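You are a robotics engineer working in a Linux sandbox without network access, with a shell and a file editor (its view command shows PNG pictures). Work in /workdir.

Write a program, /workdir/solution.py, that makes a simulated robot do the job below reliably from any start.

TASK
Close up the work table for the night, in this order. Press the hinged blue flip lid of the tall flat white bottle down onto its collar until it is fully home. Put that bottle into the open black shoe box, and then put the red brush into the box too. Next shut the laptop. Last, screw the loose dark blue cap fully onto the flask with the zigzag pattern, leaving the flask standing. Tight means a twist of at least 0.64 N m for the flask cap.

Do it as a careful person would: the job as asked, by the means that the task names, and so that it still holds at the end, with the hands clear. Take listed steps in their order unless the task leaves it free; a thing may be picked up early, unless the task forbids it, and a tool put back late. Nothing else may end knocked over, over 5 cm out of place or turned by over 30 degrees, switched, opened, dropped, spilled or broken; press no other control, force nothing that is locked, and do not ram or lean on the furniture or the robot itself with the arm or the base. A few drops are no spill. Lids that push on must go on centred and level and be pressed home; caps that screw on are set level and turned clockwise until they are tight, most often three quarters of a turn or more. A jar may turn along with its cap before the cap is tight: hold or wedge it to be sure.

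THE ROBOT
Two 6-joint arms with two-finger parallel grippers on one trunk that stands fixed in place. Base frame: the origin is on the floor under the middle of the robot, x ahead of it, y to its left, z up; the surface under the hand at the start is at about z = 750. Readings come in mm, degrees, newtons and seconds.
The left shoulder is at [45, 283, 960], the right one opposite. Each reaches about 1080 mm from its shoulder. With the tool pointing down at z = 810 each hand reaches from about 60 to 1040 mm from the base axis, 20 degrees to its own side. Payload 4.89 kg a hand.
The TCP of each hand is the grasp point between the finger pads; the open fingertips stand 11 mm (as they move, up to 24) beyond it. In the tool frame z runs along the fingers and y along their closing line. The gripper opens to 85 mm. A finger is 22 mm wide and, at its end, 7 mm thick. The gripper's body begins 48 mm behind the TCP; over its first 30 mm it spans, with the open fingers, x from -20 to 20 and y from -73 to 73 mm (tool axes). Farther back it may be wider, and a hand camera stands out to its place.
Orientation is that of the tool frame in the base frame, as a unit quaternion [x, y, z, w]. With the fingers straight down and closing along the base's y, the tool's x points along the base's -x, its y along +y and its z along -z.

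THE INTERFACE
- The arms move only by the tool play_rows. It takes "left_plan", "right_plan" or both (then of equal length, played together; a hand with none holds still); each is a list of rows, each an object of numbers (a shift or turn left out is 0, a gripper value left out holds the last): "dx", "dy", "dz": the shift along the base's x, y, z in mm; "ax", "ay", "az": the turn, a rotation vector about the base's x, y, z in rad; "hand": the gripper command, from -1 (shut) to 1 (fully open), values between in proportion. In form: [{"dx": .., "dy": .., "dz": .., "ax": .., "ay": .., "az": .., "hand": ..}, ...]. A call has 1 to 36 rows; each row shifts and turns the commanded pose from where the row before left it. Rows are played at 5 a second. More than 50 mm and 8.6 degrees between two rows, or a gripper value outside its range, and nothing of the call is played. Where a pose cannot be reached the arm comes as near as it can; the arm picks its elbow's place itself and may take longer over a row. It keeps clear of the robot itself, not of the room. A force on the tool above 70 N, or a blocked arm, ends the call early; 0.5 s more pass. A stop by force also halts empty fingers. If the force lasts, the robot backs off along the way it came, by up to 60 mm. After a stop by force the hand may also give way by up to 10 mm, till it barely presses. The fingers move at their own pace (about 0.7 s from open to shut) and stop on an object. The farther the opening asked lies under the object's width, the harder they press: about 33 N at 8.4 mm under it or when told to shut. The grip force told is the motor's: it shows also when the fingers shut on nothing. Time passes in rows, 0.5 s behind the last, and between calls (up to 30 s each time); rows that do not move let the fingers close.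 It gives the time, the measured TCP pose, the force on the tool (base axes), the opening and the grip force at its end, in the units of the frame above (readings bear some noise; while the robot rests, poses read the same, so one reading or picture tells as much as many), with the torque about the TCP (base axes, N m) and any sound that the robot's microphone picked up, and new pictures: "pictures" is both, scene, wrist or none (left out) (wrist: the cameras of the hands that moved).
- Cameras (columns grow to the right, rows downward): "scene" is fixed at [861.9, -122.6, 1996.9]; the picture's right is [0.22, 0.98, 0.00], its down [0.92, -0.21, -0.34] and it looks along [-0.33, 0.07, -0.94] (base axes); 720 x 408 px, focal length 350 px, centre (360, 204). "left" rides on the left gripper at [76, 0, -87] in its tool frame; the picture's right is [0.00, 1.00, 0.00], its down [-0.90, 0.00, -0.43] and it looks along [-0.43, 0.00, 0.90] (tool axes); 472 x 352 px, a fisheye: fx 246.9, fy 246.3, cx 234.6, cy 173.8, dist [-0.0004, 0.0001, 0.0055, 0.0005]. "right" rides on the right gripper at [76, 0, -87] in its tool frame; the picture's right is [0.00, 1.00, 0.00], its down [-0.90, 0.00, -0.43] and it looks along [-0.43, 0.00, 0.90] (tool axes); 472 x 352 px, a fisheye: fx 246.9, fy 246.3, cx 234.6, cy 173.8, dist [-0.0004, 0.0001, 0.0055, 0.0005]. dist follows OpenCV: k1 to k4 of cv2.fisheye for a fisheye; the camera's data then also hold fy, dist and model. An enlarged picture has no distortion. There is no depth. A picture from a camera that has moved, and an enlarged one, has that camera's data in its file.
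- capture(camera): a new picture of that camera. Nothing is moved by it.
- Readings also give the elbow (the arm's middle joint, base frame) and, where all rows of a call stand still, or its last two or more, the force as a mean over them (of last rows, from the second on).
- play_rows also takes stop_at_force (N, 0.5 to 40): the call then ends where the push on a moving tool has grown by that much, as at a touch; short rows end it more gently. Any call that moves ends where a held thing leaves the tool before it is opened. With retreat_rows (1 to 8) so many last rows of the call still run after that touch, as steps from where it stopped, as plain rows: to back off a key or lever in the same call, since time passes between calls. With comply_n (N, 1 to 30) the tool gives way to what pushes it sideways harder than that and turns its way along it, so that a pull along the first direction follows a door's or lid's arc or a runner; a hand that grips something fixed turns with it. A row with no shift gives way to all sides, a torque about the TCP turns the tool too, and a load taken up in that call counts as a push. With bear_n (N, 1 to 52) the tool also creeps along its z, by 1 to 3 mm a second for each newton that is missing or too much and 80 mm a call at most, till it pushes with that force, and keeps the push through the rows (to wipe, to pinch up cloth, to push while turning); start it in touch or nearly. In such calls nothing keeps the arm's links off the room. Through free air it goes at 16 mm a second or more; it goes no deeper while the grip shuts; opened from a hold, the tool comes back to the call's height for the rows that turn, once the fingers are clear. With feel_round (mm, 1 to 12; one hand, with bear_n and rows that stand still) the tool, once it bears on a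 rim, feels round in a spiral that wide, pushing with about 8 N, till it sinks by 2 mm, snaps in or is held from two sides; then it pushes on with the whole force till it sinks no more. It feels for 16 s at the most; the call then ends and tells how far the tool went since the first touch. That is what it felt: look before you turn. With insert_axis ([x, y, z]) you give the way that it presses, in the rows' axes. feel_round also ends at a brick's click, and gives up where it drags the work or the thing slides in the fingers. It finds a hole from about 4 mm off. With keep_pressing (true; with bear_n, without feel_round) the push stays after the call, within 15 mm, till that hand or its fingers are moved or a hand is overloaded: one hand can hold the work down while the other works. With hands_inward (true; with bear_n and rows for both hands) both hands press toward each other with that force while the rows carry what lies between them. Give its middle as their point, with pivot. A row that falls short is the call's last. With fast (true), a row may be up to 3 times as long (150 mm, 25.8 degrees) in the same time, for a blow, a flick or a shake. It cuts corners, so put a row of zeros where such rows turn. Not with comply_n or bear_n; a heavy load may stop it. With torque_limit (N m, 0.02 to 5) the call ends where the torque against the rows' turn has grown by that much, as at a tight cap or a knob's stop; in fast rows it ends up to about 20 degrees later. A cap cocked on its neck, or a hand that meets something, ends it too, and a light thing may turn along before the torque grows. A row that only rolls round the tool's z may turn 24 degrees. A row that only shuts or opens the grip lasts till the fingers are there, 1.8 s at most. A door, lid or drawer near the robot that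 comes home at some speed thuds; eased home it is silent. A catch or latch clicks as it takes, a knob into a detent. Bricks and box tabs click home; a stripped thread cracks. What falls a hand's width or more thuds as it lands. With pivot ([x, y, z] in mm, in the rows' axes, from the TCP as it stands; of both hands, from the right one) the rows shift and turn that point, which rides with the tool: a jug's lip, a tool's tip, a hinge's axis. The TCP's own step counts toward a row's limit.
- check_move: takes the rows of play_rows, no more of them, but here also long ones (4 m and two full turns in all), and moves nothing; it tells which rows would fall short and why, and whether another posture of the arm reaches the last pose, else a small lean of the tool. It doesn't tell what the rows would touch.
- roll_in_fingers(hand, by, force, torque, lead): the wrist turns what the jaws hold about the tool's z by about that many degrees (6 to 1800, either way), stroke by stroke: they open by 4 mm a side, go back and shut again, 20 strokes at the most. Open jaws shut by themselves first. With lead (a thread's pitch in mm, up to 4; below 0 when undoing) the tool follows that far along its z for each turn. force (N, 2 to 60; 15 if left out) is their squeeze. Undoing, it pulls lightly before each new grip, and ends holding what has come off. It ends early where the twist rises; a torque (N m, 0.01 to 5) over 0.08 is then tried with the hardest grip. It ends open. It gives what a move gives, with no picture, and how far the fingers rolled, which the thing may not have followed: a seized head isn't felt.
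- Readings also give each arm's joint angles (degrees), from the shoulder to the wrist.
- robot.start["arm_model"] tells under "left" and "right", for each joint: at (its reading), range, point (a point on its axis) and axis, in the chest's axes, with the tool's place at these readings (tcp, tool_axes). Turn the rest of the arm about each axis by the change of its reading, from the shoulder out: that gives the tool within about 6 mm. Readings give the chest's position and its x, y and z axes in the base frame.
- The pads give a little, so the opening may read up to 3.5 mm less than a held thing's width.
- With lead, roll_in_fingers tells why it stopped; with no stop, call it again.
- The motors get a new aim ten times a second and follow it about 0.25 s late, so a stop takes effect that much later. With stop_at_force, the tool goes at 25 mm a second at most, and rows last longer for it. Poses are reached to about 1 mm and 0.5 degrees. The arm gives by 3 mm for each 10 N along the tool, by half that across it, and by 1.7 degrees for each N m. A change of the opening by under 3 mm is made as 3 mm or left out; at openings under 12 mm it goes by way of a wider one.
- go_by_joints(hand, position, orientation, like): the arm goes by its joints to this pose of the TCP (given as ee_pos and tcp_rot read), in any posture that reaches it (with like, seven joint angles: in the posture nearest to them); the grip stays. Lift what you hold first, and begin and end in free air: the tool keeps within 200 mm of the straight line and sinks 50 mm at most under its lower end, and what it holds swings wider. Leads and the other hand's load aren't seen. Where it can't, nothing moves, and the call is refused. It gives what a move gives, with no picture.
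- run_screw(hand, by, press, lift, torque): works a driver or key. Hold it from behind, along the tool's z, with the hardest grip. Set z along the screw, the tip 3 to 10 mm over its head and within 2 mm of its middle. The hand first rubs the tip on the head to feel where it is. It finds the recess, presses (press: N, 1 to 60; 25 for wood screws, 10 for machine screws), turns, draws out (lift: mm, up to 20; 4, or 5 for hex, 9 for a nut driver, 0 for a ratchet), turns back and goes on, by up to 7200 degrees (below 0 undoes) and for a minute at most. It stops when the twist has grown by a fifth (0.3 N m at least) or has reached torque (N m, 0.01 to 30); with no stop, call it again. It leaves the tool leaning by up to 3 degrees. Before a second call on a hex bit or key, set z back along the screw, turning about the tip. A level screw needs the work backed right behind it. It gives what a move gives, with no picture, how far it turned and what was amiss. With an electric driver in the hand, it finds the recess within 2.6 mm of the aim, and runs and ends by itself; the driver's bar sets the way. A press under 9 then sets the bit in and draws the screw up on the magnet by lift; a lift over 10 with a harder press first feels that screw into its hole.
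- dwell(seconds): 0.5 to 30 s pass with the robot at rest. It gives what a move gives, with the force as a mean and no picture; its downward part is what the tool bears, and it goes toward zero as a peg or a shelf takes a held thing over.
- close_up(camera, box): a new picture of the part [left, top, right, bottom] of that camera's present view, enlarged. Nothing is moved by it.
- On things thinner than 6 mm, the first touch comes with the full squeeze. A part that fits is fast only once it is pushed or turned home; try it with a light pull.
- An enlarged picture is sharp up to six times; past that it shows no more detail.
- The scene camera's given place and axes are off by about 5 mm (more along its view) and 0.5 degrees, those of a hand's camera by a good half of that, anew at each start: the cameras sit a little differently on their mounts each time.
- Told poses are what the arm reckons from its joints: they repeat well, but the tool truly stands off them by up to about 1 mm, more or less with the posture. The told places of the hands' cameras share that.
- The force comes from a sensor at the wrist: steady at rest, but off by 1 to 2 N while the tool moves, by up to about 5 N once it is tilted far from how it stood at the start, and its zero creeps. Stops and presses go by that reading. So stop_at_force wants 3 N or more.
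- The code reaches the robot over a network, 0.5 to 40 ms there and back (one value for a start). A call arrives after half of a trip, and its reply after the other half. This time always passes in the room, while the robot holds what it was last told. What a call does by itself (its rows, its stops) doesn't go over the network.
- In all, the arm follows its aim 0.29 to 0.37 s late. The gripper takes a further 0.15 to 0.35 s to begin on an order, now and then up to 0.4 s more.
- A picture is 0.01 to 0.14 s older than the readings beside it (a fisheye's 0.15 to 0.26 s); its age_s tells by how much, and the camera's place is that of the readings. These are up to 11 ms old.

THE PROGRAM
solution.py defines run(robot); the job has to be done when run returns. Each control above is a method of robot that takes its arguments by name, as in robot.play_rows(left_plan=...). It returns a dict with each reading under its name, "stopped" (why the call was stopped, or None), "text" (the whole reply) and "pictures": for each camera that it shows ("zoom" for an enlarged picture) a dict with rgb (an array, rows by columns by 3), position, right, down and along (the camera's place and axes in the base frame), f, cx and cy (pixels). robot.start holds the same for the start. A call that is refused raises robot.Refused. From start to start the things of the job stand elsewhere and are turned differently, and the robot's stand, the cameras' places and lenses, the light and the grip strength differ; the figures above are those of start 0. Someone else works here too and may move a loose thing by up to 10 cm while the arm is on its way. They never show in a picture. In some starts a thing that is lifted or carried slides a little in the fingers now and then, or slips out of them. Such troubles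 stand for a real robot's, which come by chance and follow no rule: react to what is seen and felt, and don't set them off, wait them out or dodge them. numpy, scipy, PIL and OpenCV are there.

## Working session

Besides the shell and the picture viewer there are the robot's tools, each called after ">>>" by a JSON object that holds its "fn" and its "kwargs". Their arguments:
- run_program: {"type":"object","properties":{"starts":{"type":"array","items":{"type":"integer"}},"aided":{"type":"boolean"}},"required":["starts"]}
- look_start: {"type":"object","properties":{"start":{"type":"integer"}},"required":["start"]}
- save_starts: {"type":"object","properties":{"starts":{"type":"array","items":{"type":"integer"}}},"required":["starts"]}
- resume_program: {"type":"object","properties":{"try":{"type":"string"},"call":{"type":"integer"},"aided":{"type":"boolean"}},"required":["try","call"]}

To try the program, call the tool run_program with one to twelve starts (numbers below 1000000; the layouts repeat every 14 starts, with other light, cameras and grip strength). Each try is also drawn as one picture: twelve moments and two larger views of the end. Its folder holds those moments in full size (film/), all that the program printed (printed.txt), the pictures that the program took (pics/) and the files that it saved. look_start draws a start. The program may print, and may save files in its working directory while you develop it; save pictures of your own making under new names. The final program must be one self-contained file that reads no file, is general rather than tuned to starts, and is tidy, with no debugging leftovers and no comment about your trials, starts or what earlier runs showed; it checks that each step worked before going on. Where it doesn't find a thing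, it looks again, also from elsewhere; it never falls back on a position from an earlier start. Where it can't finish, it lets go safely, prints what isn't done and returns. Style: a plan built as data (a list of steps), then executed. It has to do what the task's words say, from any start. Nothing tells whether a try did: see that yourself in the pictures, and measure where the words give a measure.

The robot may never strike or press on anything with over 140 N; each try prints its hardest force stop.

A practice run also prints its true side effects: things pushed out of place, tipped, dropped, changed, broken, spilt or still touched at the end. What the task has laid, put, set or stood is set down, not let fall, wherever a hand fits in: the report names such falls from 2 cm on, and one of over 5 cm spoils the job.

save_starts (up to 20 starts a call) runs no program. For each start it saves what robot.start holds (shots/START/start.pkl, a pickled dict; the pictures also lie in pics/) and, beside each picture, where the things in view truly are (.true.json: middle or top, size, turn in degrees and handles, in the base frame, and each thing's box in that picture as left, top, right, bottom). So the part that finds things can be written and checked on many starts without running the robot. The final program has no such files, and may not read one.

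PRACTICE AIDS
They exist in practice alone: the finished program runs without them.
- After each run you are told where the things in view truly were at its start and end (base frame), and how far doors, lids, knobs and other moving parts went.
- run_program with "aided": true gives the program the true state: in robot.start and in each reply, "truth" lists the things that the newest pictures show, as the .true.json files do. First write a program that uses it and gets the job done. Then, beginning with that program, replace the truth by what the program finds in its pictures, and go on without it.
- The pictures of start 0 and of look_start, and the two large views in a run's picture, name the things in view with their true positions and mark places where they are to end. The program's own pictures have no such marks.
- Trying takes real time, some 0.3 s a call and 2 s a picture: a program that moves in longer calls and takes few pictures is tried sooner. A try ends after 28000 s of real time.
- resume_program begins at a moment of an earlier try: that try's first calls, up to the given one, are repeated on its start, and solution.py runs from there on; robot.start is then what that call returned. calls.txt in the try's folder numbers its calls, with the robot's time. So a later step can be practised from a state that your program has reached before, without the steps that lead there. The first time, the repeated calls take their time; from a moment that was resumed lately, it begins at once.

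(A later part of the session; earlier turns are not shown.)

```bash
cd /workdir; cat src/_head.py src/a_geometry.py src/b_robot.py
```

```text
"""Close up the work table: bottle lid, bottle and brush into the box, laptop shut, cap onto the flask."""
import collections
import functools
import itertools
import math

import cv2
import numpy as np
from scipy import ndimage, optimize
from scipy.spatial.distance import cdist
from scipy.spatial.transform import Rotation

# Lengths are in mm, angles in degrees, forces in N, twists in N m. A pose is (position, matrix of the tool's axes).
UP = np.array([0.0, 0.0, 1.0])
TABLE = 750.0
STAND_FRONT, STAND_TOP = 200.0, 800.0  # the robot's own stand
WORK_AREA = (230.0, -680.0), (1000.0, 600.0)
CELL = 6.0  # of the maps of the work area
WIDEST = 85.0  # opening of the jaws
MARGIN, FAR = 25.0, 45.0  # the gap wanted round the arms, and the gap beyond which more makes no difference
CRAMPED, ROOMY = -8.0, 48.0  # ratings of a hand's room
SEATED, TIGHT, SNUG = 0.3, 0.76, 0.92  # twists of the cap; the task asks for 0.64
ATTEMPTS = 12  # at each step


# --------------------------------------------------------------------------- geometry

def unit(v):
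    v = np.asarray(v, float)
    return v / max(np.linalg.norm(v), 1e-9)


def wrap(degrees, period=360.0):
    return (degrees + period / 2) % period - period / 2


def heading(degrees):
    return np.array([math.cos(math.radians(degrees)), math.sin(math.radians(degrees)), 0.0])


def azimuth(v):
    return math.degrees(math.atan2(v[1], v[0]))


def at(point, z):
    """The point over or under `point` at the height z."""
    return np.array([point[0], point[1], z], float)


def apart(a, b):
    """Distance between two points as seen from above."""
    return math.hypot(a[0] - b[0], a[1] - b[1])


def cross(a, b):
    return np.array([a[1] * b[2] - a[2] * b[1], a[2] * b[0] - a[0] * b[2], a[0] * b[1] - a[1] * b[0]])


def turn(axis, degrees):
    """Matrix of a turn about an axis."""
    return cv2.Rodrigues(unit(axis) * math.radians(degrees))[0]


def angle_about(axis, a, b):
    """The turn about a unit axis that takes the direction a to b."""
    return math.degrees(math.atan2(axis @ cross(a, b), a @ b - (axis @ a) * (axis @ b)))


def pointing(yaw, lean=0.0):
    """Tool axes with the fingers down and the camera opposite `yaw`; they then swing by `lean` toward `yaw`."""
    return turn(UP, yaw) @ turn([0, 1, 0], -lean) @ np.diag([-1.0, 1.0, -1.0])


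def between(start, end, step=40.0, angle=8.0):
    """Poses on the straight way from one pose to another, without the first."""
    shift = end[0] - start[0]
    spin = Rotation.from_matrix(end[1] @ start[1].T).as_rotvec()
    count = int(max(1, math.ceil(np.linalg.norm(shift) / step), math.ceil(math.degrees(np.linalg.norm(spin)) / angle)))
    return [(start[0] + shift * k / count, cv2.Rodrigues(spin * k / count)[0] @ start[1]) for k in range(1, count + 1)]


class Kinematics:
    """One arm: three parallel pitch joints between a base joint and a two-joint wrist."""

    def __init__(self, model, chest):
        real = [i for i, (low, high) in enumerate(model["range"]) if high > low]
        self.real = real
        self.rest = np.array(model["at"])[real]
        self.limits = np.array(model["range"])[real]
        self.point = np.array(model["point"])[real] + chest
        self.axis = np.array([unit(a) for a in np.array(model["axis"])[real]])
        self.tcp = np.array(model["tcp"]) + chest
        self.tool = Rotation.from_matrix(np.array(model["tool_axes"]).T).as_matrix()
        self.wrist = self.point[4] + self.axis[4] * ((self.point[5] - self.point[4]) @ self.axis[4])
        self.base = self.point[0]

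    def links(self, joints):
        """Shoulder, elbow and the three wrist points at these joint angles."""
        rot, shift, places = np.eye(3), np.zeros(3), []
        for point, axis, change in zip(self.point[:5], self.axis, joints - self.rest):
            places.append(rot @ point + shift)
            rot = rot @ turn(axis, change)
            shift = places[-1] - rot @ point
        return np.array(places[1:] + [rot @ self.wrist + shift])

    def solve(self, position, rot, flipped=False):
        """Joint angles (elbow up) for a pose, or None; `flipped` picks the wrist's other posture."""
        point, axis, pitch_axis = self.point, self.axis, self.axis[1]
        whole = rot @ self.tool.T
        reach = position + whole @ (self.wrist - self.tcp) - self.base
        aside = pitch_axis @ (self.wrist - self.base) / max(math.hypot(*reach[:2]), 1e-6)
        if abs(aside) > 0.9:
            return None
        swing = angle_about(axis[0], pitch_axis, heading(azimuth(reach) + 90 - math.degrees(math.asin(aside))))
        swung = turn(axis[0], swing)
        roll_axis = swung.T @ whole @ axis[5]
        side = np.sign(axis[4] @ cross(pitch_axis, axis[5])) * (-1 if flipped else 1)
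        pitch = angle_about(pitch_axis, axis[4], side * unit(cross(pitch_axis, roll_axis)))
        pitched = turn(pitch_axis, pitch)
        bend = angle_about(axis[4], axis[5], pitched.T @ roll_axis)
        left_over = (swung @ pitched @ turn(axis[4], bend)).T @ whole
        roll = angle_about(axis[5], self.tool[:, 0], left_over @ self.tool[:, 0])
        goal = self.base + swung.T @ reach - pitched @ (self.wrist - point[3]) - point[1]
        upper, fore, goal = (v - pitch_axis * (v @ pitch_axis) for v in (point[2] - point[1], point[3] - point[2], goal))
        cosine = (goal @ goal - upper @ upper - fore @ fore) / (2 * np.linalg.norm(upper) * np.linalg.norm(fore))
        if abs(cosine) > 1:
            return None
        elbow = math.degrees(math.acos(cosine)) - angle_about(pitch_axis, upper, fore)
        shoulder = angle_about(pitch_axis, upper + turn(pitch_axis, elbow) @ fore, goal)
        tilt = (pitch - shoulder - elbow) * np.sign(axis[3] @ pitch_axis)
        middle = self.limits.mean(axis=1)
        return middle + wrap(self.rest + [swing, shoulder, elbow, tilt, bend, roll] - middle)

    def slack(self, joints):
        """Degrees left to the nearest joint end, stretched elbow or straight wrist."""
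        if joints is None:
            return -180.0
        ends = np.minimum(joints - self.limits[:, 0], self.limits[:, 1] - joints)
        return min(ends.min(), ends[2] - 5, joints[2] - 15, abs(joints[4]) - 12)


# --------------------------------------------------------------------------- room for the arms

def fingertip(opening):
    """How far the fingertips stand beyond the TCP."""
    return float(np.interp(opening, [0, 38, 66, 85], [23.4, 22.0, 17.0, 10.5]))


@functools.lru_cache(maxsize=64)
def gripper_balls(opening):
    """The hand as balls (x, y, z, radius) in its tool frame."""
    pad, tip = opening / 2, fingertip(opening)
    half = [(x, pad + 5, tip - z, 7) for x in (-5, 5) for z in (7, 18, 30)]
    half += [(0, pad + 10, tip - 45, 16), (0, pad + 22, tip - 51, 14), (0, pad / 2 + 10, -52, 19),
             (0, pad / 2 + 40, -62, 14), (0, pad / 4 + 50, -84, 14), (0, 22, -80, 24), (-41, 7, -100, 16),
             (-41, 7, -115, 16), (84, 3, -104, 18)]
    middle = [(0, 0, -70, 22), (6, 0, -63, 15), (0, 0, -125, 39), (0, 0, -150, 39), (0, 0, -175, 39), (0, 0, -205, 42), (55, 0, -119, 10)]
    return np.array(half + [(x, -y, z, r) for x, y, z, r in half] + middle, float)


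def arm_balls(links):
    """The arm's links as balls in the base frame."""
    shoulder, elbow, first, second, third = links
    across, down = unit(second - first), unit(third - second)
    pieces = [(shoulder, elbow + 135 * across, 62, 8), (elbow + 135 * across, elbow, 62, 3), (elbow, first, 46, 10),
              (first - 25 * across, second, 52, 4), (second - 20 * down, third + 20 * down, 50, 4)]
    return np.vstack([np.column_stack([np.linspace(a, b, count), np.full(count, radius)]) for a, b, radius, count in pieces])


def gap_to_itself(balls, pose):
    """The room that an arm's balls (links, then hand) leave to the robot's own rules against folding up."""
    upper_arm, forearm, wrist, hand = np.split(balls, [8, 21, 29])
    flange = cdist([backed(pose, 160)[0]], np.linspace(forearm[3, :3], forearm[-1, :3], 30)).min()
    return min(3 * (flange - 126), gap_between(hand, forearm), gap_between(np.vstack([wrist, hand]), upper_arm) - 24)


def composed(frame, pose):
    """A pose given in a frame, in the base frame."""
    return frame[0] + frame[1] @ pose[0], frame[1] @ pose[1]


def inverse(pose):
    return -pose[1].T @ pose[0], pose[1].T


def raised(pose, height):
    return pose[0] + height * UP, pose[1]


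def backed(pose, distance):
    """The pose drawn back along the fingers."""
    return pose[0] - distance * pose[1][:, 2], pose[1]


def alike(pose, other):
    return np.linalg.norm(pose[0] - other[0]) < 22 and np.trace(pose[1].T @ other[1]) > 2.95


def placed(balls, pose):
    """Balls given in a frame, in the base frame."""
    return np.column_stack([balls[:, :3] @ pose[1].T + pose[0], balls[:, 3]])


def gap_to_posts(balls, posts):
    """Least gap between balls and upright posts (x, y, top, radius); a post as wide as a bowl narrows toward its foot."""
    balls = balls[balls[:, 2] - balls[:, 3] < posts[:, 2].max(initial=0) + FAR]
    if len(balls):
        low, high = (balls[:, :3] - balls[:, 3:]).min(axis=0) - FAR, (balls[:, :2] + balls[:, 3:]).max(axis=0) + FAR
        posts = posts[(posts[:, :3] + posts[:, 3:] > low).all(axis=1) & (posts[:, :2] - posts[:, 3:] < high).all(axis=1)]
    if not len(balls) or not len(posts):
        return FAR
    above = balls[:, 2, None] - posts[:, 2]
    radii = posts[:, 3] + 0.4 * (posts[:, 3] > 100) * np.minimum(above + balls[:, 3, None], 0)
    beside = np.maximum(cdist(balls[:, :2], posts[:, :2]) - radii, 0)
    return min(FAR, float((np.hypot(beside, np.maximum(above, 0)) - balls[:, 3, None]).min()))


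def gap_between(balls, others):
    return float((cdist(balls[:, :3], others[:, :3]) - balls[:, 3, None] - others[:, 3]).min())


class Failed(Exception):
    """An attempt at a step did not work."""


class Arm:
    """One arm: its readings, what it could do, and its moves."""

    def __init__(self, rig, name):
        self.rig, self.name = rig, name
        self.model = Kinematics(rig.state["arm_model"][name], np.array(rig.state["chest position"]))
        self.outward = math.copysign(1, self.model.base[1])
        self.camera = self.pose[1].T @ (rig.state["pictures"][name]["position"] - self.pose[0])
        self.parking = at(self.model.base + 370 * heading(48 * self.outward), TABLE + 440), pointing(20 * self.outward)
        self.parked = self.balls(self.parking, WIDEST)
        self.held, self.grasp, self.load = None, None, np.zeros((0, 4))
        self.shunned = []  # poses that the hand was kept from

    def read(self, what):
        return self.rig.state[f"{self.name}_{what}"]

    @property
    def other(self):
        return next(arm for arm in self.rig.arms if arm is not self)

    @property
    def pose(self):
        return np.array(self.read("ee_pos")), Rotation.from_quat(self.read("tcp_rot")).as_matrix()

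    @property
    def opening(self):
        return self.read("grip_width")

    def holds(self, thing, grasp=None):
        """Note what is in the fingers; with a grasp it is carried along."""
        self.held, self.grasp, self.load = thing, grasp, np.zeros((0, 4))
        if grasp is not None:
            self.load = placed(np.vstack([thing.balls(), thing.balls() - [0, 0, 0.7 * thing.slide, 0]]), inverse(grasp))

    def bearing(self, point):
        return azimuth(point - self.model.base)

    def balls(self, pose, opening):
        """Arm and hand at a pose that is within reach."""
        return np.vstack([arm_balls(self.model.links(self.model.solve(*pose))), placed(gripper_balls(opening), pose)])

    def body(self):
        joints = np.array(self.read("joint angles"))[self.model.real]
        hand = np.vstack([gripper_balls(self.opening), self.load])
        return np.vstack([arm_balls(self.model.links(joints)), placed(hand, self.pose)])

    def resting(self):
        """The arm's balls while the other arm works."""
        return self.parked if self.held is None else self.body()

    def reaches(self, poses, slack=4.0):
        """Whether the joints can follow these neighbouring poses with some degrees to spare."""
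        last = None
        for pose in poses:
            joints = self.model.solve(*pose)
            if self.model.slack(joints) < slack or (last is not None and np.abs(joints - last).max() > 60):
                return False
            last = joints
        return True

    def room(self, poses, obstacles, opening, load=None, other=None):
        """Least gaps along the poses: to known things, furniture and the other arm's balls; to the clutter."""
        if not self.reaches(poses):
            return np.full(2, -math.inf)
        least = np.full(2, FAR)
        if other is not None:
            other = other + np.outer(other[:, 3] > 60, [0, 0, 0, 36])  # the robot keeps farther from its upper arms
        for pose in poses:
            balls = self.balls(pose, opening)
            if gap_to_itself(balls, pose) < 2:
                return np.full(2, -math.inf)
            bulky = balls[balls[:, 3] > 17]
            floor = np.where(bulky[:, 0] < STAND_FRONT + bulky[:, 3], STAND_TOP, TABLE)
            balls = balls if load is None else np.vstack([balls, placed(load, pose)])
            least = np.minimum(least, [gap_to_posts(balls, posts) for posts in obstacles])
            least[0] = min(least[0], (bulky[:, 2] - bulky[:, 3] - floor).min(), FAR if other is None else gap_between(balls, other))
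        return least

    def route(self, start, goal, height, tuck):
        """Poses up to a height, round the arm's base (nearer to it by `tuck`) and down to the goal, turning the way the wrist allows."""
        def polar(pose):
            yaw = azimuth(pose[1][:, 1]) - 90
            lean = math.degrees(math.atan2(pose[1][:, 2] @ heading(yaw), -pose[1][2, 2]))
            roll = self.model.solve(at(pose[0], TABLE + 200), pointing(yaw))
            bearing = self.bearing(pose[0])
            turned = wrap(yaw - bearing) if roll is None else self.outward * roll[5] + wrap(yaw - bearing - self.outward * roll[5])
            return np.array([apart(pose[0], self.model.base), bearing, max(pose[0][2], height), turned, lean])

        def pose_of(radius, bearing, z, turned, lean):
            return at(self.model.base + radius * heading(bearing), z), pointing(bearing + turned, lean)

        rows = np.linspace(polar(start), polar(goal), 13)
        rows[:, 0] -= tuck * np.sin(np.linspace(0, math.pi, len(rows)))
        corners = [start, *(pose_of(*row) for row in rows), goal]
        return thinned([pose for a, b in zip(corners, corners[1:]) for pose in between(a, b, 10, 2)], start)

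    def find_route(self, goal, obstacles):
        """The lowest route that keeps the margin, or as much of it as its ends do; else the roomiest that is safe, or None."""
        start, other = self.pose, self.other.body()
        first, last = (self.room([pose], obstacles, self.opening, self.load, other) for pose in (start, goal))
        if last[0] < 0:
            return None
        wanted = np.minimum(MARGIN, (np.minimum(first, last) if first[0] > -math.inf else last) - 3)
        tight = []
        for tuck, height in itertools.product((0, 120, 200, -120), np.arange(min(start[0][2], goal[0][2]), TABLE + 560, 25)):
            poses = self.route(start, goal, height, tuck)
            room = self.room(poses, obstacles, self.opening, self.load, other)
            if (room >= wanted).all():
                return poses
            if (room >= np.minimum(wanted - 5, 8)).all() and (room >= np.minimum(wanted, 0)).all():
                tight.append(((room - wanted).min(), poses))
        return max(tight, key=lambda each: each[0], default=(0, None))[1]

    def rows(self, poses, step, angle=8.0):
        rows, last = [], self.pose
        for corner in poses:
            for pose in between(last, corner, step, angle):
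                spin = Rotation.from_matrix(pose[1] @ last[1].T).as_rotvec()
                rows.append(dict(zip(("dx", "dy", "dz", "ax", "ay", "az"), map(float, [*(pose[0] - last[0]), *spin]))))
                last = pose
        return rows

    def play(self, rows, **options):
        """Play rows in as many calls as they need; True if all were played."""
        for first in range(0, len(rows), 36):
            if self.rig.call("play_rows", **{f"{self.name}_plan": rows[first:first + 36]}, **options)["stopped"]:
                return False
        return True

    def follow(self, poses, step=45.0, **options):
        """Go through the poses on straight lines; True if nothing kept the hand from the last."""
        return self.play(self.rows(poses, step), **options) and np.linalg.norm(self.pose[0] - poses[-1][0]) < 8

    def touch(self, pose, step, force):
        """Feel toward a pose; True if the hand met something. A load that slides stops it too, but not twice at one spot."""
        last = None
        for _ in range(4):
            self.follow([pose], step, stop_at_force=force)
            if "force" not in (self.rig.state["stopped"] or ""):
                return False
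            if last is not None and np.linalg.norm(self.pose[0] - last) < 3:
                break
            last = self.pose[0]
        return True

    def shift(self, by, step=45.0, **options):
        position, rot = self.pose
        return self.follow([(position + by, rot)], step, **options)

    def settle(self, pose, tolerance=0.6):
        """Take out what a move or a load has left between the hand and a pose."""
        for _ in range(3):
            if np.linalg.norm(self.pose[0] - pose[0]) < tolerance:
                return
            self.follow([pose])

    def open(self, width):
        if abs(self.opening - width) > 2:
            self.play([{"hand": 2 * width / WIDEST - 1}])

    def squeeze(self):
        """Shut the jaws; returns their opening."""
        self.play([{"hand": -1.0}])
        return self.opening

    def twist(self):
        """The torque about the upright at rest."""
        self.play([{"dx": 0.0}] * 3)
        return self.read("moment")[2]


def thinned(poses, start):
    """As few of a path's close poses as keep its rows short enough and its corners."""
    kept, last = [], start
    for pose, ahead in zip(poses, poses[1:]):
        came, goes = pose[0] - last[0], ahead[0] - pose[0]
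        corner = np.linalg.norm(came) > 3 and np.linalg.norm(goes) > 1 and unit(came) @ unit(goes) < 0.8
        if corner or len(between(last, ahead, 44, 8)) > 1:
            kept.append(pose)
            last = pose
    return kept + poses[-1:]


class Rig:
    """The robot, with its newest readings."""

    def __init__(self, robot):
        self.robot, self.state = robot, dict(robot.start)
        self.arms = [Arm(self, "left"), Arm(self, "right")]

    def call(self, name, **arguments):
        reply = getattr(self.robot, name)(**arguments)
        self.state.update(reply)
        return reply
```

```bash
cd /workdir; cat src/c_view.py src/d_things.py
```

```text
# --------------------------------------------------------------------------- pictures

def ramp(value, low, high):
    return np.clip((value - low) / (high - low), 0, 1)


def ring(centre, radius, first=(1, 0, 0), second=(0, 1, 0), count=24):
    """Points of a circle in the plane of two directions."""
    angle = np.linspace(0, 2 * math.pi, count, endpoint=False)[:, None]
    return centre + radius * (np.cos(angle) * first + np.sin(angle) * second)


def grid(low, high, cell, z):
    """Points of a level grid, by rows of x and columns of y."""
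    x, y = np.meshgrid(np.arange(low[0], high[0], cell), np.arange(low[1], high[1], cell), indexing="ij")
    return np.dstack([x, y, np.full_like(x, z)]).astype(float)


def depth_within(cells):
    """How far each cell of the work area lies inside a region of it."""
    return ndimage.distance_transform_edt(np.pad(cells, 1))[1:-1, 1:-1] * CELL


def looked_up(values, points):
    """A map of the work area at the places of points."""
    return ndimage.map_coordinates(values, np.moveaxis((points[..., :2] - WORK_AREA[0]) / CELL, -1, 0), order=0)


class View:
    """One picture with its camera. Colours are scaled so that the table is white."""

    def __init__(self, picture, robot_balls):
        self.origin = np.array(picture["position"])
        self.axes = np.array([unit(picture[name]) for name in ("right", "down", "along")])
        self.focal = np.array([picture["f"], picture.get("fy", picture["f"])])
        self.centre = np.array([picture["cx"], picture["cy"]]) - 0.5
        self.fisheye = picture["dist"] if picture.get("model") == "fisheye" else None
        rgb = cv2.GaussianBlur(picture["rgb"].astype(np.float32), (0, 0), 0.7)
        self.seen = self.unhidden(rgb.shape[:2], robot_balls)
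        self.rgb = rgb / self.white(rgb)
        self.grey = self.rgb.mean(axis=2)
        self.glare = (rgb.min(axis=2) > 215) & (rgb.max(axis=2) > 248)
        self.rgb[self.glare] = self.grey[self.glare, None]
        self.shares = {}

    def project(self, points):
        local = (points - self.origin) @ self.axes.T
        aside = np.maximum(np.hypot(local[..., 0], local[..., 1]), 1e-6)
        angle = np.minimum(np.arctan2(aside, local[..., 2]), 1.5)
        if self.fisheye is None:
            radius = np.tan(angle)
        else:
            radius = angle * np.polyval([*self.fisheye[::-1], 1.0], angle * angle)
        return local[..., :2] * (radius / aside)[..., None] * self.focal + self.centre

    def sample(self, image, points):
        """An image of this view at the places of points in the room; zero outside."""
        pixels = self.project(points).astype(np.float32)
        values = cv2.remap(image, pixels.reshape(-1, pixels.shape[-2], 2), None, cv2.INTER_LINEAR)
        return values.reshape(pixels.shape[:-1] + image.shape[2:])

    def steepness(self, points):
        """The sine of the angle at which the view looks down on points."""
        rays = self.origin - points
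        return np.maximum(rays[..., 2], 0) / np.linalg.norm(rays, axis=-1)

    def unhidden(self, size, balls):
        """Where the picture shows neither the robot nor the rim of the lens."""
        seen = np.ones(size, np.uint8)
        if self.fisheye is not None:
            rows, columns = np.indices(size)
            seen[np.hypot(columns - self.centre[0], rows - self.centre[1]) > 1.04 * self.focal[0]] = 0
        for *middle, radius in balls:
            toward, distance = unit(middle - self.origin), np.linalg.norm(middle - self.origin)
            if distance > 1.5 * radius and toward @ self.axes[2] > 0.3:
                first = unit(cross(toward, self.axes[1]))
                outline = self.project(ring(middle, 1.1 * radius + 1, first, cross(toward, first), 12))
                cv2.fillConvexPoly(seen, cv2.convexHull(outline.round().astype(np.int32)), 0)
        return seen.astype(np.float32)

    def white(self, rgb):
        """The usual colour of the bright, plain parts of the picture."""
        colours = rgb[self.seen > 0][::7]
        plain = colours[np.ptp(colours, axis=1) < 0.22 * colours.max(axis=1)]
        plain = plain if len(plain) > 200 else colours
        level = plain.mean(axis=1)
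        low, high = np.percentile(level, [65, 90])
        return np.maximum(np.median(plain[(level >= low) & (level <= high)], axis=0), 20)

    def share(self, colour):
        """How much each pixel looks like a colour, from 0 to 1."""
        if colour not in self.shares:
            self.shares[colour] = colour(self).astype(np.float32)
        return self.shares[colour]


def blue(view):
    r, g, b = np.moveaxis(view.rgb, 2, 0)
    return np.maximum(ramp(b - r, 0.13, 0.27), ramp((b - r) / (b + 0.1), 0.3, 0.5)) * ramp(g - r, -0.01, 0.03)


def navy(view):
    r, g, b = np.moveaxis(view.rgb, 2, 0)
    return ramp((b - np.maximum(r, g)) / (b + 0.1), 0.07, 0.15) * ramp(np.abs(g - r), 0.09, 0.05) * ramp(view.grey, 0.85, 0.65)


def red(view):
    r, g, b = np.moveaxis(view.rgb, 2, 0)
    return ramp((r - g) / (r + 0.1), 0.15, 0.35) * ramp(g - b, 0.06, 0.02)


def pink(view):
    r, g, b = np.moveaxis(view.rgb, 2, 0)
    return ramp((r - g) / (r + 0.1), 0.07, 0.15) * ramp(np.abs(g - b), 0.09, 0.05)


def brown(view):
    r, g, b = np.moveaxis(view.rgb, 2, 0)
    return ramp((r - b) / (r + 0.08), 0.14, 0.24) * ramp((g - b) / (g + 0.08), 0.06, 0.12)


def dark(view):
    return ramp(view.grey, 0.62, 0.38) * ramp(np.ptp(view.rgb, axis=2), 0.14, 0.08)


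def black(view):
    return ramp(view.grey, 0.42, 0.2) * ramp(np.ptp(view.rgb, axis=2), 0.12, 0.06)


def inky(view):
    return np.maximum(navy(view), ramp(view.grey, 0.62, 0.38))


def not_black(view):
    return ramp(view.grey, 0.16, 0.3)


def pale(view):
    return ramp(view.grey, 0.3, 0.55) * ramp(np.ptp(view.rgb, axis=2) / (view.grey + 0.1), 0.35, 0.2)


def milky(view):
    """The bottle's white and its print, both a shade bluer than the table."""
    _, g, b = np.moveaxis(view.rgb, 2, 0)
    return np.maximum(ramp((b - g) / (view.grey + 0.1), 0.01, 0.03) * not_black(view), view.glare)


def bare(view):
    """Wide, even stretches of the table's own colour; glare counts for little."""
    level = np.log(view.grey + 0.1)
    detail = np.abs(cv2.GaussianBlur(level, (0, 0), 1.0) - cv2.GaussianBlur(level, (0, 0), 2.5))
    r, g, b = np.moveaxis(cv2.GaussianBlur(view.rgb, (0, 0), 1.5) / (view.grey[..., None] + 0.1), 2, 0)
    plain = (detail < 0.016) & (b - g < 0.018) & (np.maximum(r, g) - b < 0.07) & (view.grey > 0.5) & (view.seen > 0)
    plain = cv2.morphologyEx(plain.astype(np.uint8), cv2.MORPH_OPEN, cv2.getStructuringElement(cv2.MORPH_ELLIPSE, (11, 11)))
    _, labels, sizes, _ = cv2.connectedComponentsWithStats(plain)
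    wide = plain * (sizes[:, cv2.CC_STAT_AREA] > 500)[labels]
    return cv2.dilate(wide, np.ones((3, 3), np.uint8)) * np.where(view.glare, 0.3, 1.0)


def edges(view, points):
    """The edges that a view shows on a level grid, as complex numbers whose angle is twice their direction."""
    slope = np.gradient(view.sample(np.log(view.grey + 0.1), points))
    slope = slope[0] + 1j * slope[1]
    return slope ** 2 / (np.abs(slope) ** 2 + 0.04 ** 2)


def heights(views):
    """Two height maps of the work area: up to where no two views see bare table through it, and where they also agree in colour."""
    outline = np.full(grid(*WORK_AREA, CELL, TABLE).shape[:2], TABLE)
    tops = outline.copy()
    for z in np.arange(TABLE + 15, TABLE + 190, 12):
        points = grid(*WORK_AREA, CELL, z)
        filled = (sum(view.sample(view.share(bare), points) for view in views) < 1.5) & (outline > z - 46)
        outline[filled] = z
        points = points[filled]
        if len(points):
            colours = np.array([view.sample(view.rgb, points) for view in views])
            trust = np.array([view.sample(view.seen, points) * view.steepness(points) ** 2 for view in views])
            alike = np.abs(colours[:, None] - colours).max(axis=3) < 0.16
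            filled[filled] = (alike * trust).sum(axis=1).max(axis=0) > 0.75 * trust.sum(axis=0)
            tops[ndimage.binary_opening(filled, np.ones((2, 2)))] = z
    return outline, tops


class Window:
    """The part of a view round a point, straightened, for comparing with a model's outline."""

    def __init__(self, view, centre, radius, size=180):
        self.view, self.size = view, size
        along = unit(centre - view.origin)
        right = unit(cross(view.axes[1], along))
        self.axes = np.array([right, cross(along, right), along])
        self.scale = np.linalg.norm(centre - view.origin) * (size - 1) / (2 * radius)
        span = np.linspace(-radius, radius, size)
        self.points = centre + span[None, :, None] * self.axes[0] + span[:, None, None] * self.axes[1]
        self.seen = view.sample(view.seen, self.points)
        self.votes = {}

    def match(self, pieces, colours):
        """Per colour of some convex pieces (points, colour; later ones in front): votes, visible and whole area."""
        labels = np.zeros((self.size, self.size), np.uint8)
        for points, colour in pieces:
            local = (points - self.view.origin) @ self.axes.T
            pixels = local[:, :2] / np.maximum(local[:, 2:], 10) * self.scale + (self.size - 1) / 2
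            cv2.fillConvexPoly(labels, cv2.convexHull((16 * pixels).round().astype(np.int32)), colours.index(colour) + 1, 8, 4)
        totals = []
        for label, colour in enumerate(colours, 1):
            if colour not in self.votes:
                vote = self.view.sample(2 * self.view.share(colour) - 1, self.points) * self.seen
                self.votes[colour] = cv2.merge([vote, self.seen, np.ones_like(vote)])
            mask = cv2.compare(labels, label, cv2.CMP_EQ)
            totals.append(np.array(cv2.mean(self.votes[colour], mask)[:3]) * cv2.countNonZero(mask))
        return np.array(totals)


def climb(score, start, steps):
    """Parameters near `start` with the highest score."""
    best = np.array(start, float)
    for scale in (1.0, 0.4):
        simplex = np.vstack([np.zeros(len(steps)), np.eye(len(steps)) * scale]) - scale / 3
        found = optimize.minimize(lambda u, origin=best: -score(origin + u * steps), simplex[0], method="Nelder-Mead",
                                  options={"initial_simplex": simplex, "xatol": 0.03, "fatol": math.inf, "maxfev": 160})
        best = best + found.x * steps
    return best


# --------------------------------------------------------------------------- the things of the job

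def block(origin, axes, *spans):
    """Corners of a block that spans (from, to) along each of three directions."""
    return origin + np.array(list(itertools.product(*spans)), float) @ np.array(axes)


def row_of_posts(start, end, radius):
    """Posts from one top point to another."""
    count = int(apart(start, end) / radius) + 2
    return np.column_stack([np.linspace(start, end, count), np.full(count, radius)])


class Thing:
    """A thing with a model; `place` holds x, y and whatever else the model needs."""

    name = ""
    colours = {}  # the model's colours with their weights; it is spotted by a level patch of the first
    level, patch, round_patch = TABLE, (0, 0), False
    extent, steps, tries = 0, (), 2  # radius of the model; first steps of a fit, and how many guesses it follows up
    enough = 0.4
    distance, standoff = 0, 85  # from where it is best looked at, and from where the hand feels its way to it

    def __init__(self):
        self.place, self.lost = None, False

    @property
    def position(self):
        return at(self.place, self.level)

    def guesses(self, x, y, yaw):
        """Places to start a fit from, given where the coloured patch lies."""
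        return [(x, y)]

    def pieces(self, place, eye):
        """The coloured convex pieces that show the thing from a viewpoint."""
        raise NotImplementedError

    def middle(self, place):
        return at(place, self.level)

    def vantages(self, bearing):
        """Per side from which it may be looked at: (yaw, lean, further distance) of the camera, in order of preference."""
        slants = (0, 0), (0, 80), (-12, 80), (20, 0), (20, 80), (35, 80)
        return [[(bearing + turned, *slant) for slant in slants] for turned in range(-120, 121, 30)]

    def posts(self):
        """The thing as an obstacle."""
        raise NotImplementedError

    def template(self, yaw, cell):
        """Weights that favour the colour inside the patch and not round it."""
        length, width = self.patch
        rim = 0.15 * width + 8
        reach = math.ceil((math.hypot(length, width) / 2 + rim) / cell)
        offsets = grid((-reach, -reach), (reach + 1, reach + 1), 1, 0) * cell
        along, across = np.abs(offsets @ heading(yaw)), np.abs(offsets @ heading(yaw + 90))
        beyond = np.hypot(along, across) - length / 2 if self.round_patch else np.maximum(along - length / 2, across - width / 2)
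        inside, outside = beyond < -1, (beyond > 3) & (beyond < rim)
        return (inside / inside.sum() - 0.8 * outside / outside.sum()).astype(np.float32)

    def spots(self, views, low, high, region, count=3):
        """The likeliest (score, x, y, yaw) of the coloured patch, from all views laid over each other at its height."""
        cell = min(8.0, self.patch[1] / 10)
        margin = self.patch[0]
        points = grid(np.subtract(low, margin), np.add(high, margin), cell, self.level)
        total, weight = np.zeros(points.shape[:2], np.float32), np.full(points.shape[:2], 0.05, np.float32)
        for view in views:
            trust = view.sample(view.seen, points) * view.steepness(points) ** 4
            total += trust * view.sample(view.share(next(iter(self.colours))), points)
            weight += trust
        yaws = [0] if self.round_patch else range(0, 180, 6)
        scores = np.array([cv2.filter2D(total / weight, -1, self.template(yaw, cell)) for yaw in yaws])
        inside = region(points) if region else ((points[..., :2] >= low) & (points[..., :2] <= high)).all(axis=2)
        best = np.where(inside, scores.max(axis=0), 0)
        found = []
        while len(found) < count and best.max() > 0.25:
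            index = np.unravel_index(best.argmax(), best.shape)
            found.append((best.max(), *points[index][:2], yaws[scores[(slice(None), *index)].argmax()]))
            best[np.linalg.norm(points - points[index], axis=2) < self.patch[1]] = 0
        return found

    def fit(self, views, guesses):
        """The best place near some guesses, with how well it matches (up to 1)."""
        middle = np.mean([self.middle(guess) for guess in guesses], axis=0)
        facing = [view for view in views if view.sample(view.seen, ring(middle, self.extent / 3)).mean() > 0.3]
        nearest = sorted(facing or views, key=lambda view: apart(view.origin, middle) + 0.3 * view.origin[2])
        windows = [Window(view, middle, self.extent) for view in nearest[:8]]

        def score(place):
< truncated lines 319-327 >
...guesses, key=score)[-self.tries:]
        place = max((climb(score, start, self.steps) for start in starts), key=score)
        matches = sorted((self.match(window, place) for window in windows), key=quality)
        return place, quality(sum(matches[(len(matches) - 1) // 2:]))  # other things may hide it in some of the views

    def match(self, window, place):
        return window.match(self.pieces(place, window.view.origin), list(self.colours))

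    def find(self, views, region=None):
        """Update the place from the views, within a region or else near the last place; True if it was seen."""
        low, high = WORK_AREA if region else (self.place[:2] - 170, self.place[:2] + 170)
        fits = [(score, *self.fit(views, self.guesses(*spot))) for score, *spot in self.spots(views, low, high, region)]
        _, place, self.quality = max(fits, key=lambda fit: fit[0] * fit[2], default=(0, None, 0.0))
        if self.quality >= self.enough:
            self.move_to(place)
        return self.quality >= self.enough

    def move_to(self, place):
        self.place = np.array(place, float)

    def shown_by(self, view):
        """Whether the view would show most of the thing, past the robot's own parts."""
        _, visible, whole = self.match(Window(view, self.middle(self.place), self.extent), self.place)[0]
        return visible > 0.6 * whole

    def still_there(self, view, tolerance=11.0):
        place, self.quality = self.fit([view], [self.place])
        moved, sight = at(place[:2] - self.place[:2], 0), self.position - view.origin
        doubt = 1 - np.clip(1.5 * view.steepness(self.position), 0.25, 1)  # a flat view tells little of the distance
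        moved -= doubt * unit(at(sight, 0)) * (moved @ unit(at(sight, 0)))
        return self.quality >= 0.5 * self.enough and np.linalg.norm(moved) < tolerance


class Portable(Thing):
    """A thing that a hand carries. Its frame stands on the table, turned with it."""

    opening, widths = WIDEST, (0, 0)  # of the jaws before the grip, and least and most in it
    floor, backs_out = TABLE, False  # whether it is lifted along the fingers rather than straight up
    patience, off_middle = 8, 40  # the rating given up to save a second carry; its usual place in the box
    top_spots, press = (), 0  # where (along, aside, height) and how hard fingertips may press to slide it over the table
    slide, least_lift = 20, 12  # how far it can slide down in the fingers and still be held; how far it is lifted at first

    @property
    def release(self):
        """The opening of the jaws that lets it go."""
        return min(self.widths[1] + 12, WIDEST)

    def frame(self, place=None):
        place = self.place if place is None else place
        return at(place, self.floor), turn(UP, place[2] if len(place) > 2 else 0)

    def put_at(self, place):
        self.place = np.array([*place, *self.place[len(place):]])

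    def grasps(self):
        """Poses of the hand in the thing's frame, each with a bonus."""
        raise NotImplementedError

    def balls(self):
        """The thing's bulk in its frame."""
        raise NotImplementedError

    def posts(self):
        balls = placed(self.balls(), self.frame())
        return balls + np.outer(balls[:, 3], [0, 0, 1, 0])


class Bottle(Portable):
    """Place: x, y, the direction in which the lid shuts, the lid's angle."""

    name, colours = "bottle", {blue: 1}
    level, patch, round_patch = TABLE + 205, (40, 40), True
    extent, steps, distance = 65, (4, 4, 15, 20), 200
    opening, widths, standoff, slide = WIDEST, (30, 52), 115, 90
    patience, off_middle = 35, 106
    SHUT = 40  # pictures do not tell smaller angles from a shut lid
    BODY = [(0, y, z, 23) for y in (-18, 0, 18) for z in (15, 55, 95, 135)] + [(0, 0, 165, 25), (0, 0, 198, 21)]

    def guesses(self, x, y, yaw):
        return [(x, y, facing, lid) for facing in range(0, 360, 20) for lid in (110, 50)] + [(x, y, 0, 0)]

    def on_lid(self, place, angle, out, above):
        """A point of the lid at an angle: `out` from the hinge along it and `above` its inner face."""
        forward, lifted = heading(place[2]), turn(heading(place[2] - 90), angle)
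        return at(place, self.level + 2) - 19.6 * forward + lifted @ (out * forward + above * UP)

    def pieces(self, place, eye):
        collar = np.vstack([ring(at(place, z), 19.6) for z in (self.level - 12.5, self.level)])
        angle = max(place[3], 0)
        along = unit(self.on_lid(place, angle, 1, 0) - self.on_lid(place, angle, 0, 0))
        lid = np.vstack([ring(self.on_lid(place, angle, 19.6, above), 19.6, along, heading(place[2] + 90)) for above in (-1.5, 8)])
        return [(collar, blue), (lid, blue)]

    def move_to(self, place):
        shut = place[3] < self.SHUT and self.place is not None  # a shut lid does not show which way the bottle faces
        super().move_to([*place[:2], self.place[2], 0] if shut else place)

    def grasps(self):
        """Across the flat faces: best slantwise on the body, where a slide does no harm, else from above."""
        found = [(-30, (180 * UP, pointing(yaw))) for yaw in (90, -90)]
        for yaw, lean in itertools.product((90, -90), (45, 58, -45, -58)):
            found.append((-0.15 * abs(lean) + 7 - 3 * (lean > 0), (136 * UP - math.copysign(6, lean) * heading(yaw), pointing(yaw, lean))))
        return found

    def balls(self):
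        lid = self.on_lid(np.zeros(3), max(self.place[3], 0), 20, -10) - TABLE * UP
        return np.array([*self.BODY, (*lid, 24)])

    def berths(self, box):
        """Places in the box: across either end."""
        return [(*(box.position + along * heading(box.place[2]))[:2], box.place[2] + way) for along in (-112, -100, 100, 112) for way in (0, 180)]


class FallenBottle(Portable):
    """The bottle on one of its flat faces; it is set down upright. Place: x and y of its middle, the direction of its lid."""

    name, colours = "fallen bottle", {blue: 1, milky: 1}
    level, patch, round_patch = TABLE + 30, (36, 36), True
    extent, steps, distance = 215, (4, 4, 3), 280
    enough = 0.25
    widths, slide, least_lift = (70, 83), 40, 115
    top_spots, press = [(-15, 0, 46), (-50, 0, 46), (20, 0, 46)], 13

    def __init__(self, upright):
        super().__init__()
        self.upright = upright

    def guesses(self, x, y, yaw):
        return [(*(np.array([x, y, 0]) - 101 * heading(way))[:2], way) for way in range(0, 360, 10)]

    def lying(self, place):
        return at(place, TABLE + 23) - 100 * heading(place[2]), turn(UP, place[2]) @ turn([0, 1, 0], 90)

    def frame(self, place=None):
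        return self.lying(self.place) if place is None else super().frame(place)

    def put_at(self, place):
        self.place, self.upright.place = None, np.array([*place, 0])

    def pieces(self, place, eye):
        body = np.vstack([ring(np.array([0, y, z]), 22) for y in (-17, 17) for z in (2, 138)] + [ring(191 * UP, 17.5)])
        collar = np.vstack([ring(z * UP, 17.5) for z in (194, 212)])
        origin, axes = self.lying(place)
        pieces = [(origin + body[body[:, 0] < 3] @ axes.T, milky), (origin + collar @ axes.T, blue)]
        return pieces if (eye - origin) @ axes[:, 2] > 192 else pieces[::-1]

    def grasps(self):
        """Across the whole width by the middle of its weight, slantwise so that the hand can also hold it upright."""
        return [(-0.1 * lean, (np.array([1.5, 0, 98]), rot)) for lean in (55, 68, 80) for rot in (pointing(0, lean), pointing(180, -lean))]

    def balls(self):
        return np.array(Bottle.BODY, float)


class Box(Thing):
    """Place: x, y, the direction of its length."""

    name, colours = "box", {brown: 1}
    level, patch = TABLE + 116, (305, 185)
    extent, steps, distance = 230, (6, 6, 3), 380
    home = None  # its place before a fall of the bottle, until it is back there

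    def guesses(self, x, y, yaw):
        return [(x, y, yaw)]

    def pieces(self, place, eye):
        axes = heading(place[2]), heading(place[2] + 90), UP
        return [(block(at(place, self.level), axes, (-152, 152), (-92, 92), (0,)), brown)]

    def posts(self):
        axes = heading(self.place[2]), heading(self.place[2] + 90), UP
        corners = block(self.position, axes, (-157, 157), (-97, 97), (0,))[[0, 1, 3, 2, 0]]
        return np.vstack([row_of_posts(a, b, 5) for a, b in zip(corners, corners[1:])])

    def beyond(self, points, place=None):
        """How far points lie outside the box's walls, seen from above."""
        place = self.place if place is None else place
        offsets = np.abs((points[..., :2] - place[:2]) @ turn(UP, place[2])[:2, :2])
        return (offsets - np.array(self.patch) / 2).max(axis=-1)

    def contains(self, thing):
        return self.beyond(placed(thing.balls(), thing.frame())).max() < 0


class Brush(Portable):
    """Place: x and y of the middle of its length, the direction of its head."""

    name, colours = "brush", {red: 1, dark: 0.7}
    level, patch = TABLE + 38, (80, 36)
    extent, steps, distance = 120, (4, 4, 4), 340
    opening, widths, standoff, backs_out = 54, (30, 44), 100, True
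    top_spots, press = [*itertools.product((32, 55, 80), (0, -9, 9), (39,)), (10, 0, 35)], 5

    def guesses(self, x, y, yaw):
        return [(*(np.array([x, y, 0]) - 54 * heading(way))[:2], way) for way in (yaw, yaw + 180)]

    def pieces(self, place, eye):
        origin, axes = at(place, TABLE), (heading(place[2]), heading(place[2] + 90), UP)
        handle = np.vstack([block(origin, axes, (-4,), (-9, 9), (22, 32)), block(origin, axes, (-55,), (-8, 8), (10, 20))])
        return [(handle, dark), (block(origin, axes, (-3, 22), (-10, 10), (26, 34)), red),
                (block(origin, axes, (20, 95), (-17.5, 17.5), (27, 37)), red)]

    def grasps(self):
        found = []
        for along, lean, yaw in itertools.product((45, 65, 84), (0, 13, 22, 31), (0, 180)):
            bonus = -0.1 * lean - 0.08 * (along - 45)
            found.append((bonus, (np.array([along, 0, 36.0]), turn([0, 1, 0], lean) @ pointing(yaw))))
        return found

    def balls(self):
        head = [(x, 0, 21, 19) for x in (35, 56, 77)]
        return np.array(head + [(x, 0, 30 + 0.22 * x, 11) for x in range(-86, 20, 20)], float)

    def berths(self, box):
        """Places in the box: along its length."""
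        return [(*(box.position + along * heading(box.place[2]))[:2], box.place[2] + way)
                for along in (-47, -39, -30, -15, 15, 30, 39, 47) for way in (0, 180)]


class Laptop(Thing):
    """Place: x and y of the middle of its hinge, the direction in which the lid shuts, the lid's angle."""

    name, colours = "laptop", {dark: 1, pale: 0.3}
    level, patch = TABLE + 16, (312, 217)
    extent, steps, tries, distance = 300, (8, 8, 3, 8), 6, 450
    OPEN = 112

    def guesses(self, x, y, yaw):
        ways = [way for way in (yaw - 90, yaw + 90) if self.place is None or abs(wrap(way - self.place[2])) < 90]
        return [(*(np.array([x, y, 0]) - 108 * heading(way))[:2], way, lid) for way in ways for lid in (110, 55, 0)]

    def middle(self, place):
        return at(place, self.level + 40) + 60 * heading(place[2])

    def vantages(self, bearing):
        """From behind, where an open lid shows its dark back; the lit screen looks too much like the table."""
        return [[(self.place[2] + turned, *slant) for slant in ((32, 60), (24, 60), (40, 0))] for turned in range(-45, 46, 15)]

    def lid_axes(self, place, angle):
        """Directions along the lid, along the hinge and out of the lid's back."""
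        lifted = turn(heading(place[2] - 90), angle)
        return lifted @ heading(place[2]), heading(place[2] + 90), lifted @ UP

    def pieces(self, place, eye):
        hinge, lid = at(place, self.level), self.lid_axes(place, max(place[3], 0))
        screen = [(block(hinge, lid, (25, 205), (-147, 147), (0,)), pale)] if (eye - hinge) @ lid[2] < -40 else []
        return [(block(hinge, self.lid_axes(place, 0), (-4, 213), (-155, 155), (-12, -2)), dark),
                (block(hinge, lid, (0, 215), (-155, 155), (0, 4)), dark)] + screen

    def posts(self):
        rows = []
        for angle, out in itertools.product((0, self.place[3]), range(10, 215, 28)):
            along, across, _ = self.lid_axes(self.place, max(angle, 0))
            rows.append(row_of_posts(*(self.position + 10 * UP + out * along + side * across for side in (-148, 148)), 14))
        return np.vstack(rows)


class Flask(Thing):
    """Place: x, y."""

    name, colours = "flask", {black: 1, not_black: 0.3}
    level, patch, round_patch = TABLE + 200, (58, 58), True
    extent, steps, distance, standoff = 90, (4, 4), 260, 130
    enough = 0.5
    opening, widths = WIDEST, (68, 78)
    MOUTH = 30.9

    def pieces(self, place, eye):
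        body = np.vstack([ring(at(place, self.level - 90), 35), ring(at(place, self.level), 41)])
        return [(body, not_black), (ring(at(place, self.level), 29.5), black)]

    def posts(self):
        return np.array([[*self.position, 38]])

    def mouth(self, view):
        """The middle of the mouth, from the inner edge of its bright rim in one enlarged view; None if unclear."""
        centre, radii = self.position, np.arange(20, 41, 0.1)
        spokes = ring(np.zeros(3), 1, count=90)
        for _ in range(2):
            grey = view.sample(view.grey, centre + spokes[:, None] * radii[:, None])
            rise = ndimage.gaussian_filter1d(np.log(grey + 0.25), 3, axis=1, order=1)
            peaks = (rise == ndimage.maximum_filter1d(rise, 15, axis=1)) & (rise > 0.5 * rise.max(axis=1, keepdims=True))
            edge = centre + spokes * radii[peaks.argmax(axis=1), None]
            circle = optimize.least_squares(lambda c, edge=edge: np.hypot(*(edge[:, :2] - c[:2]).T) - c[2],
                                            [*centre[:2], self.MOUTH], loss="cauchy", f_scale=0.3)
            centre = at(circle.x, self.level)
        if (np.abs(circle.fun) < 0.5).mean() < 0.6 or abs(circle.x[2] - self.MOUTH) > 2.5:
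            return None
        return view.origin + (centre - view.origin) * self.MOUTH / circle.x[2]


class Cap(Portable):
    """Place: x, y."""

    name, colours = "cap", {navy: 1, inky: 0.5}
    level, patch, round_patch = TABLE + 23, (66, 66), True
    extent, steps, distance = 60, (4, 4), 260
    opening, widths = WIDEST, (60, 70)
    turned = 0.0  # degrees by which it has been screwed on

    def pieces(self, place, eye):
        bottom, top = (ring(at(place, z), 32.5) for z in (self.floor + 1, self.level - 1))
        return [(np.vstack([bottom, top]), inky), (top, navy)]

    def rest_on(self, place, floor):
        self.place, self.floor, self.level, self.turned = np.array(place[:2]), floor, floor + 23, 0.0

    def grasps(self):
        return [(0, (21.5 * UP, pointing(yaw))) for yaw in range(0, 360, 30)]

    def balls(self):
        return np.column_stack([ring(11.5 * UP, 22, count=8), np.full(8, 12)])
```

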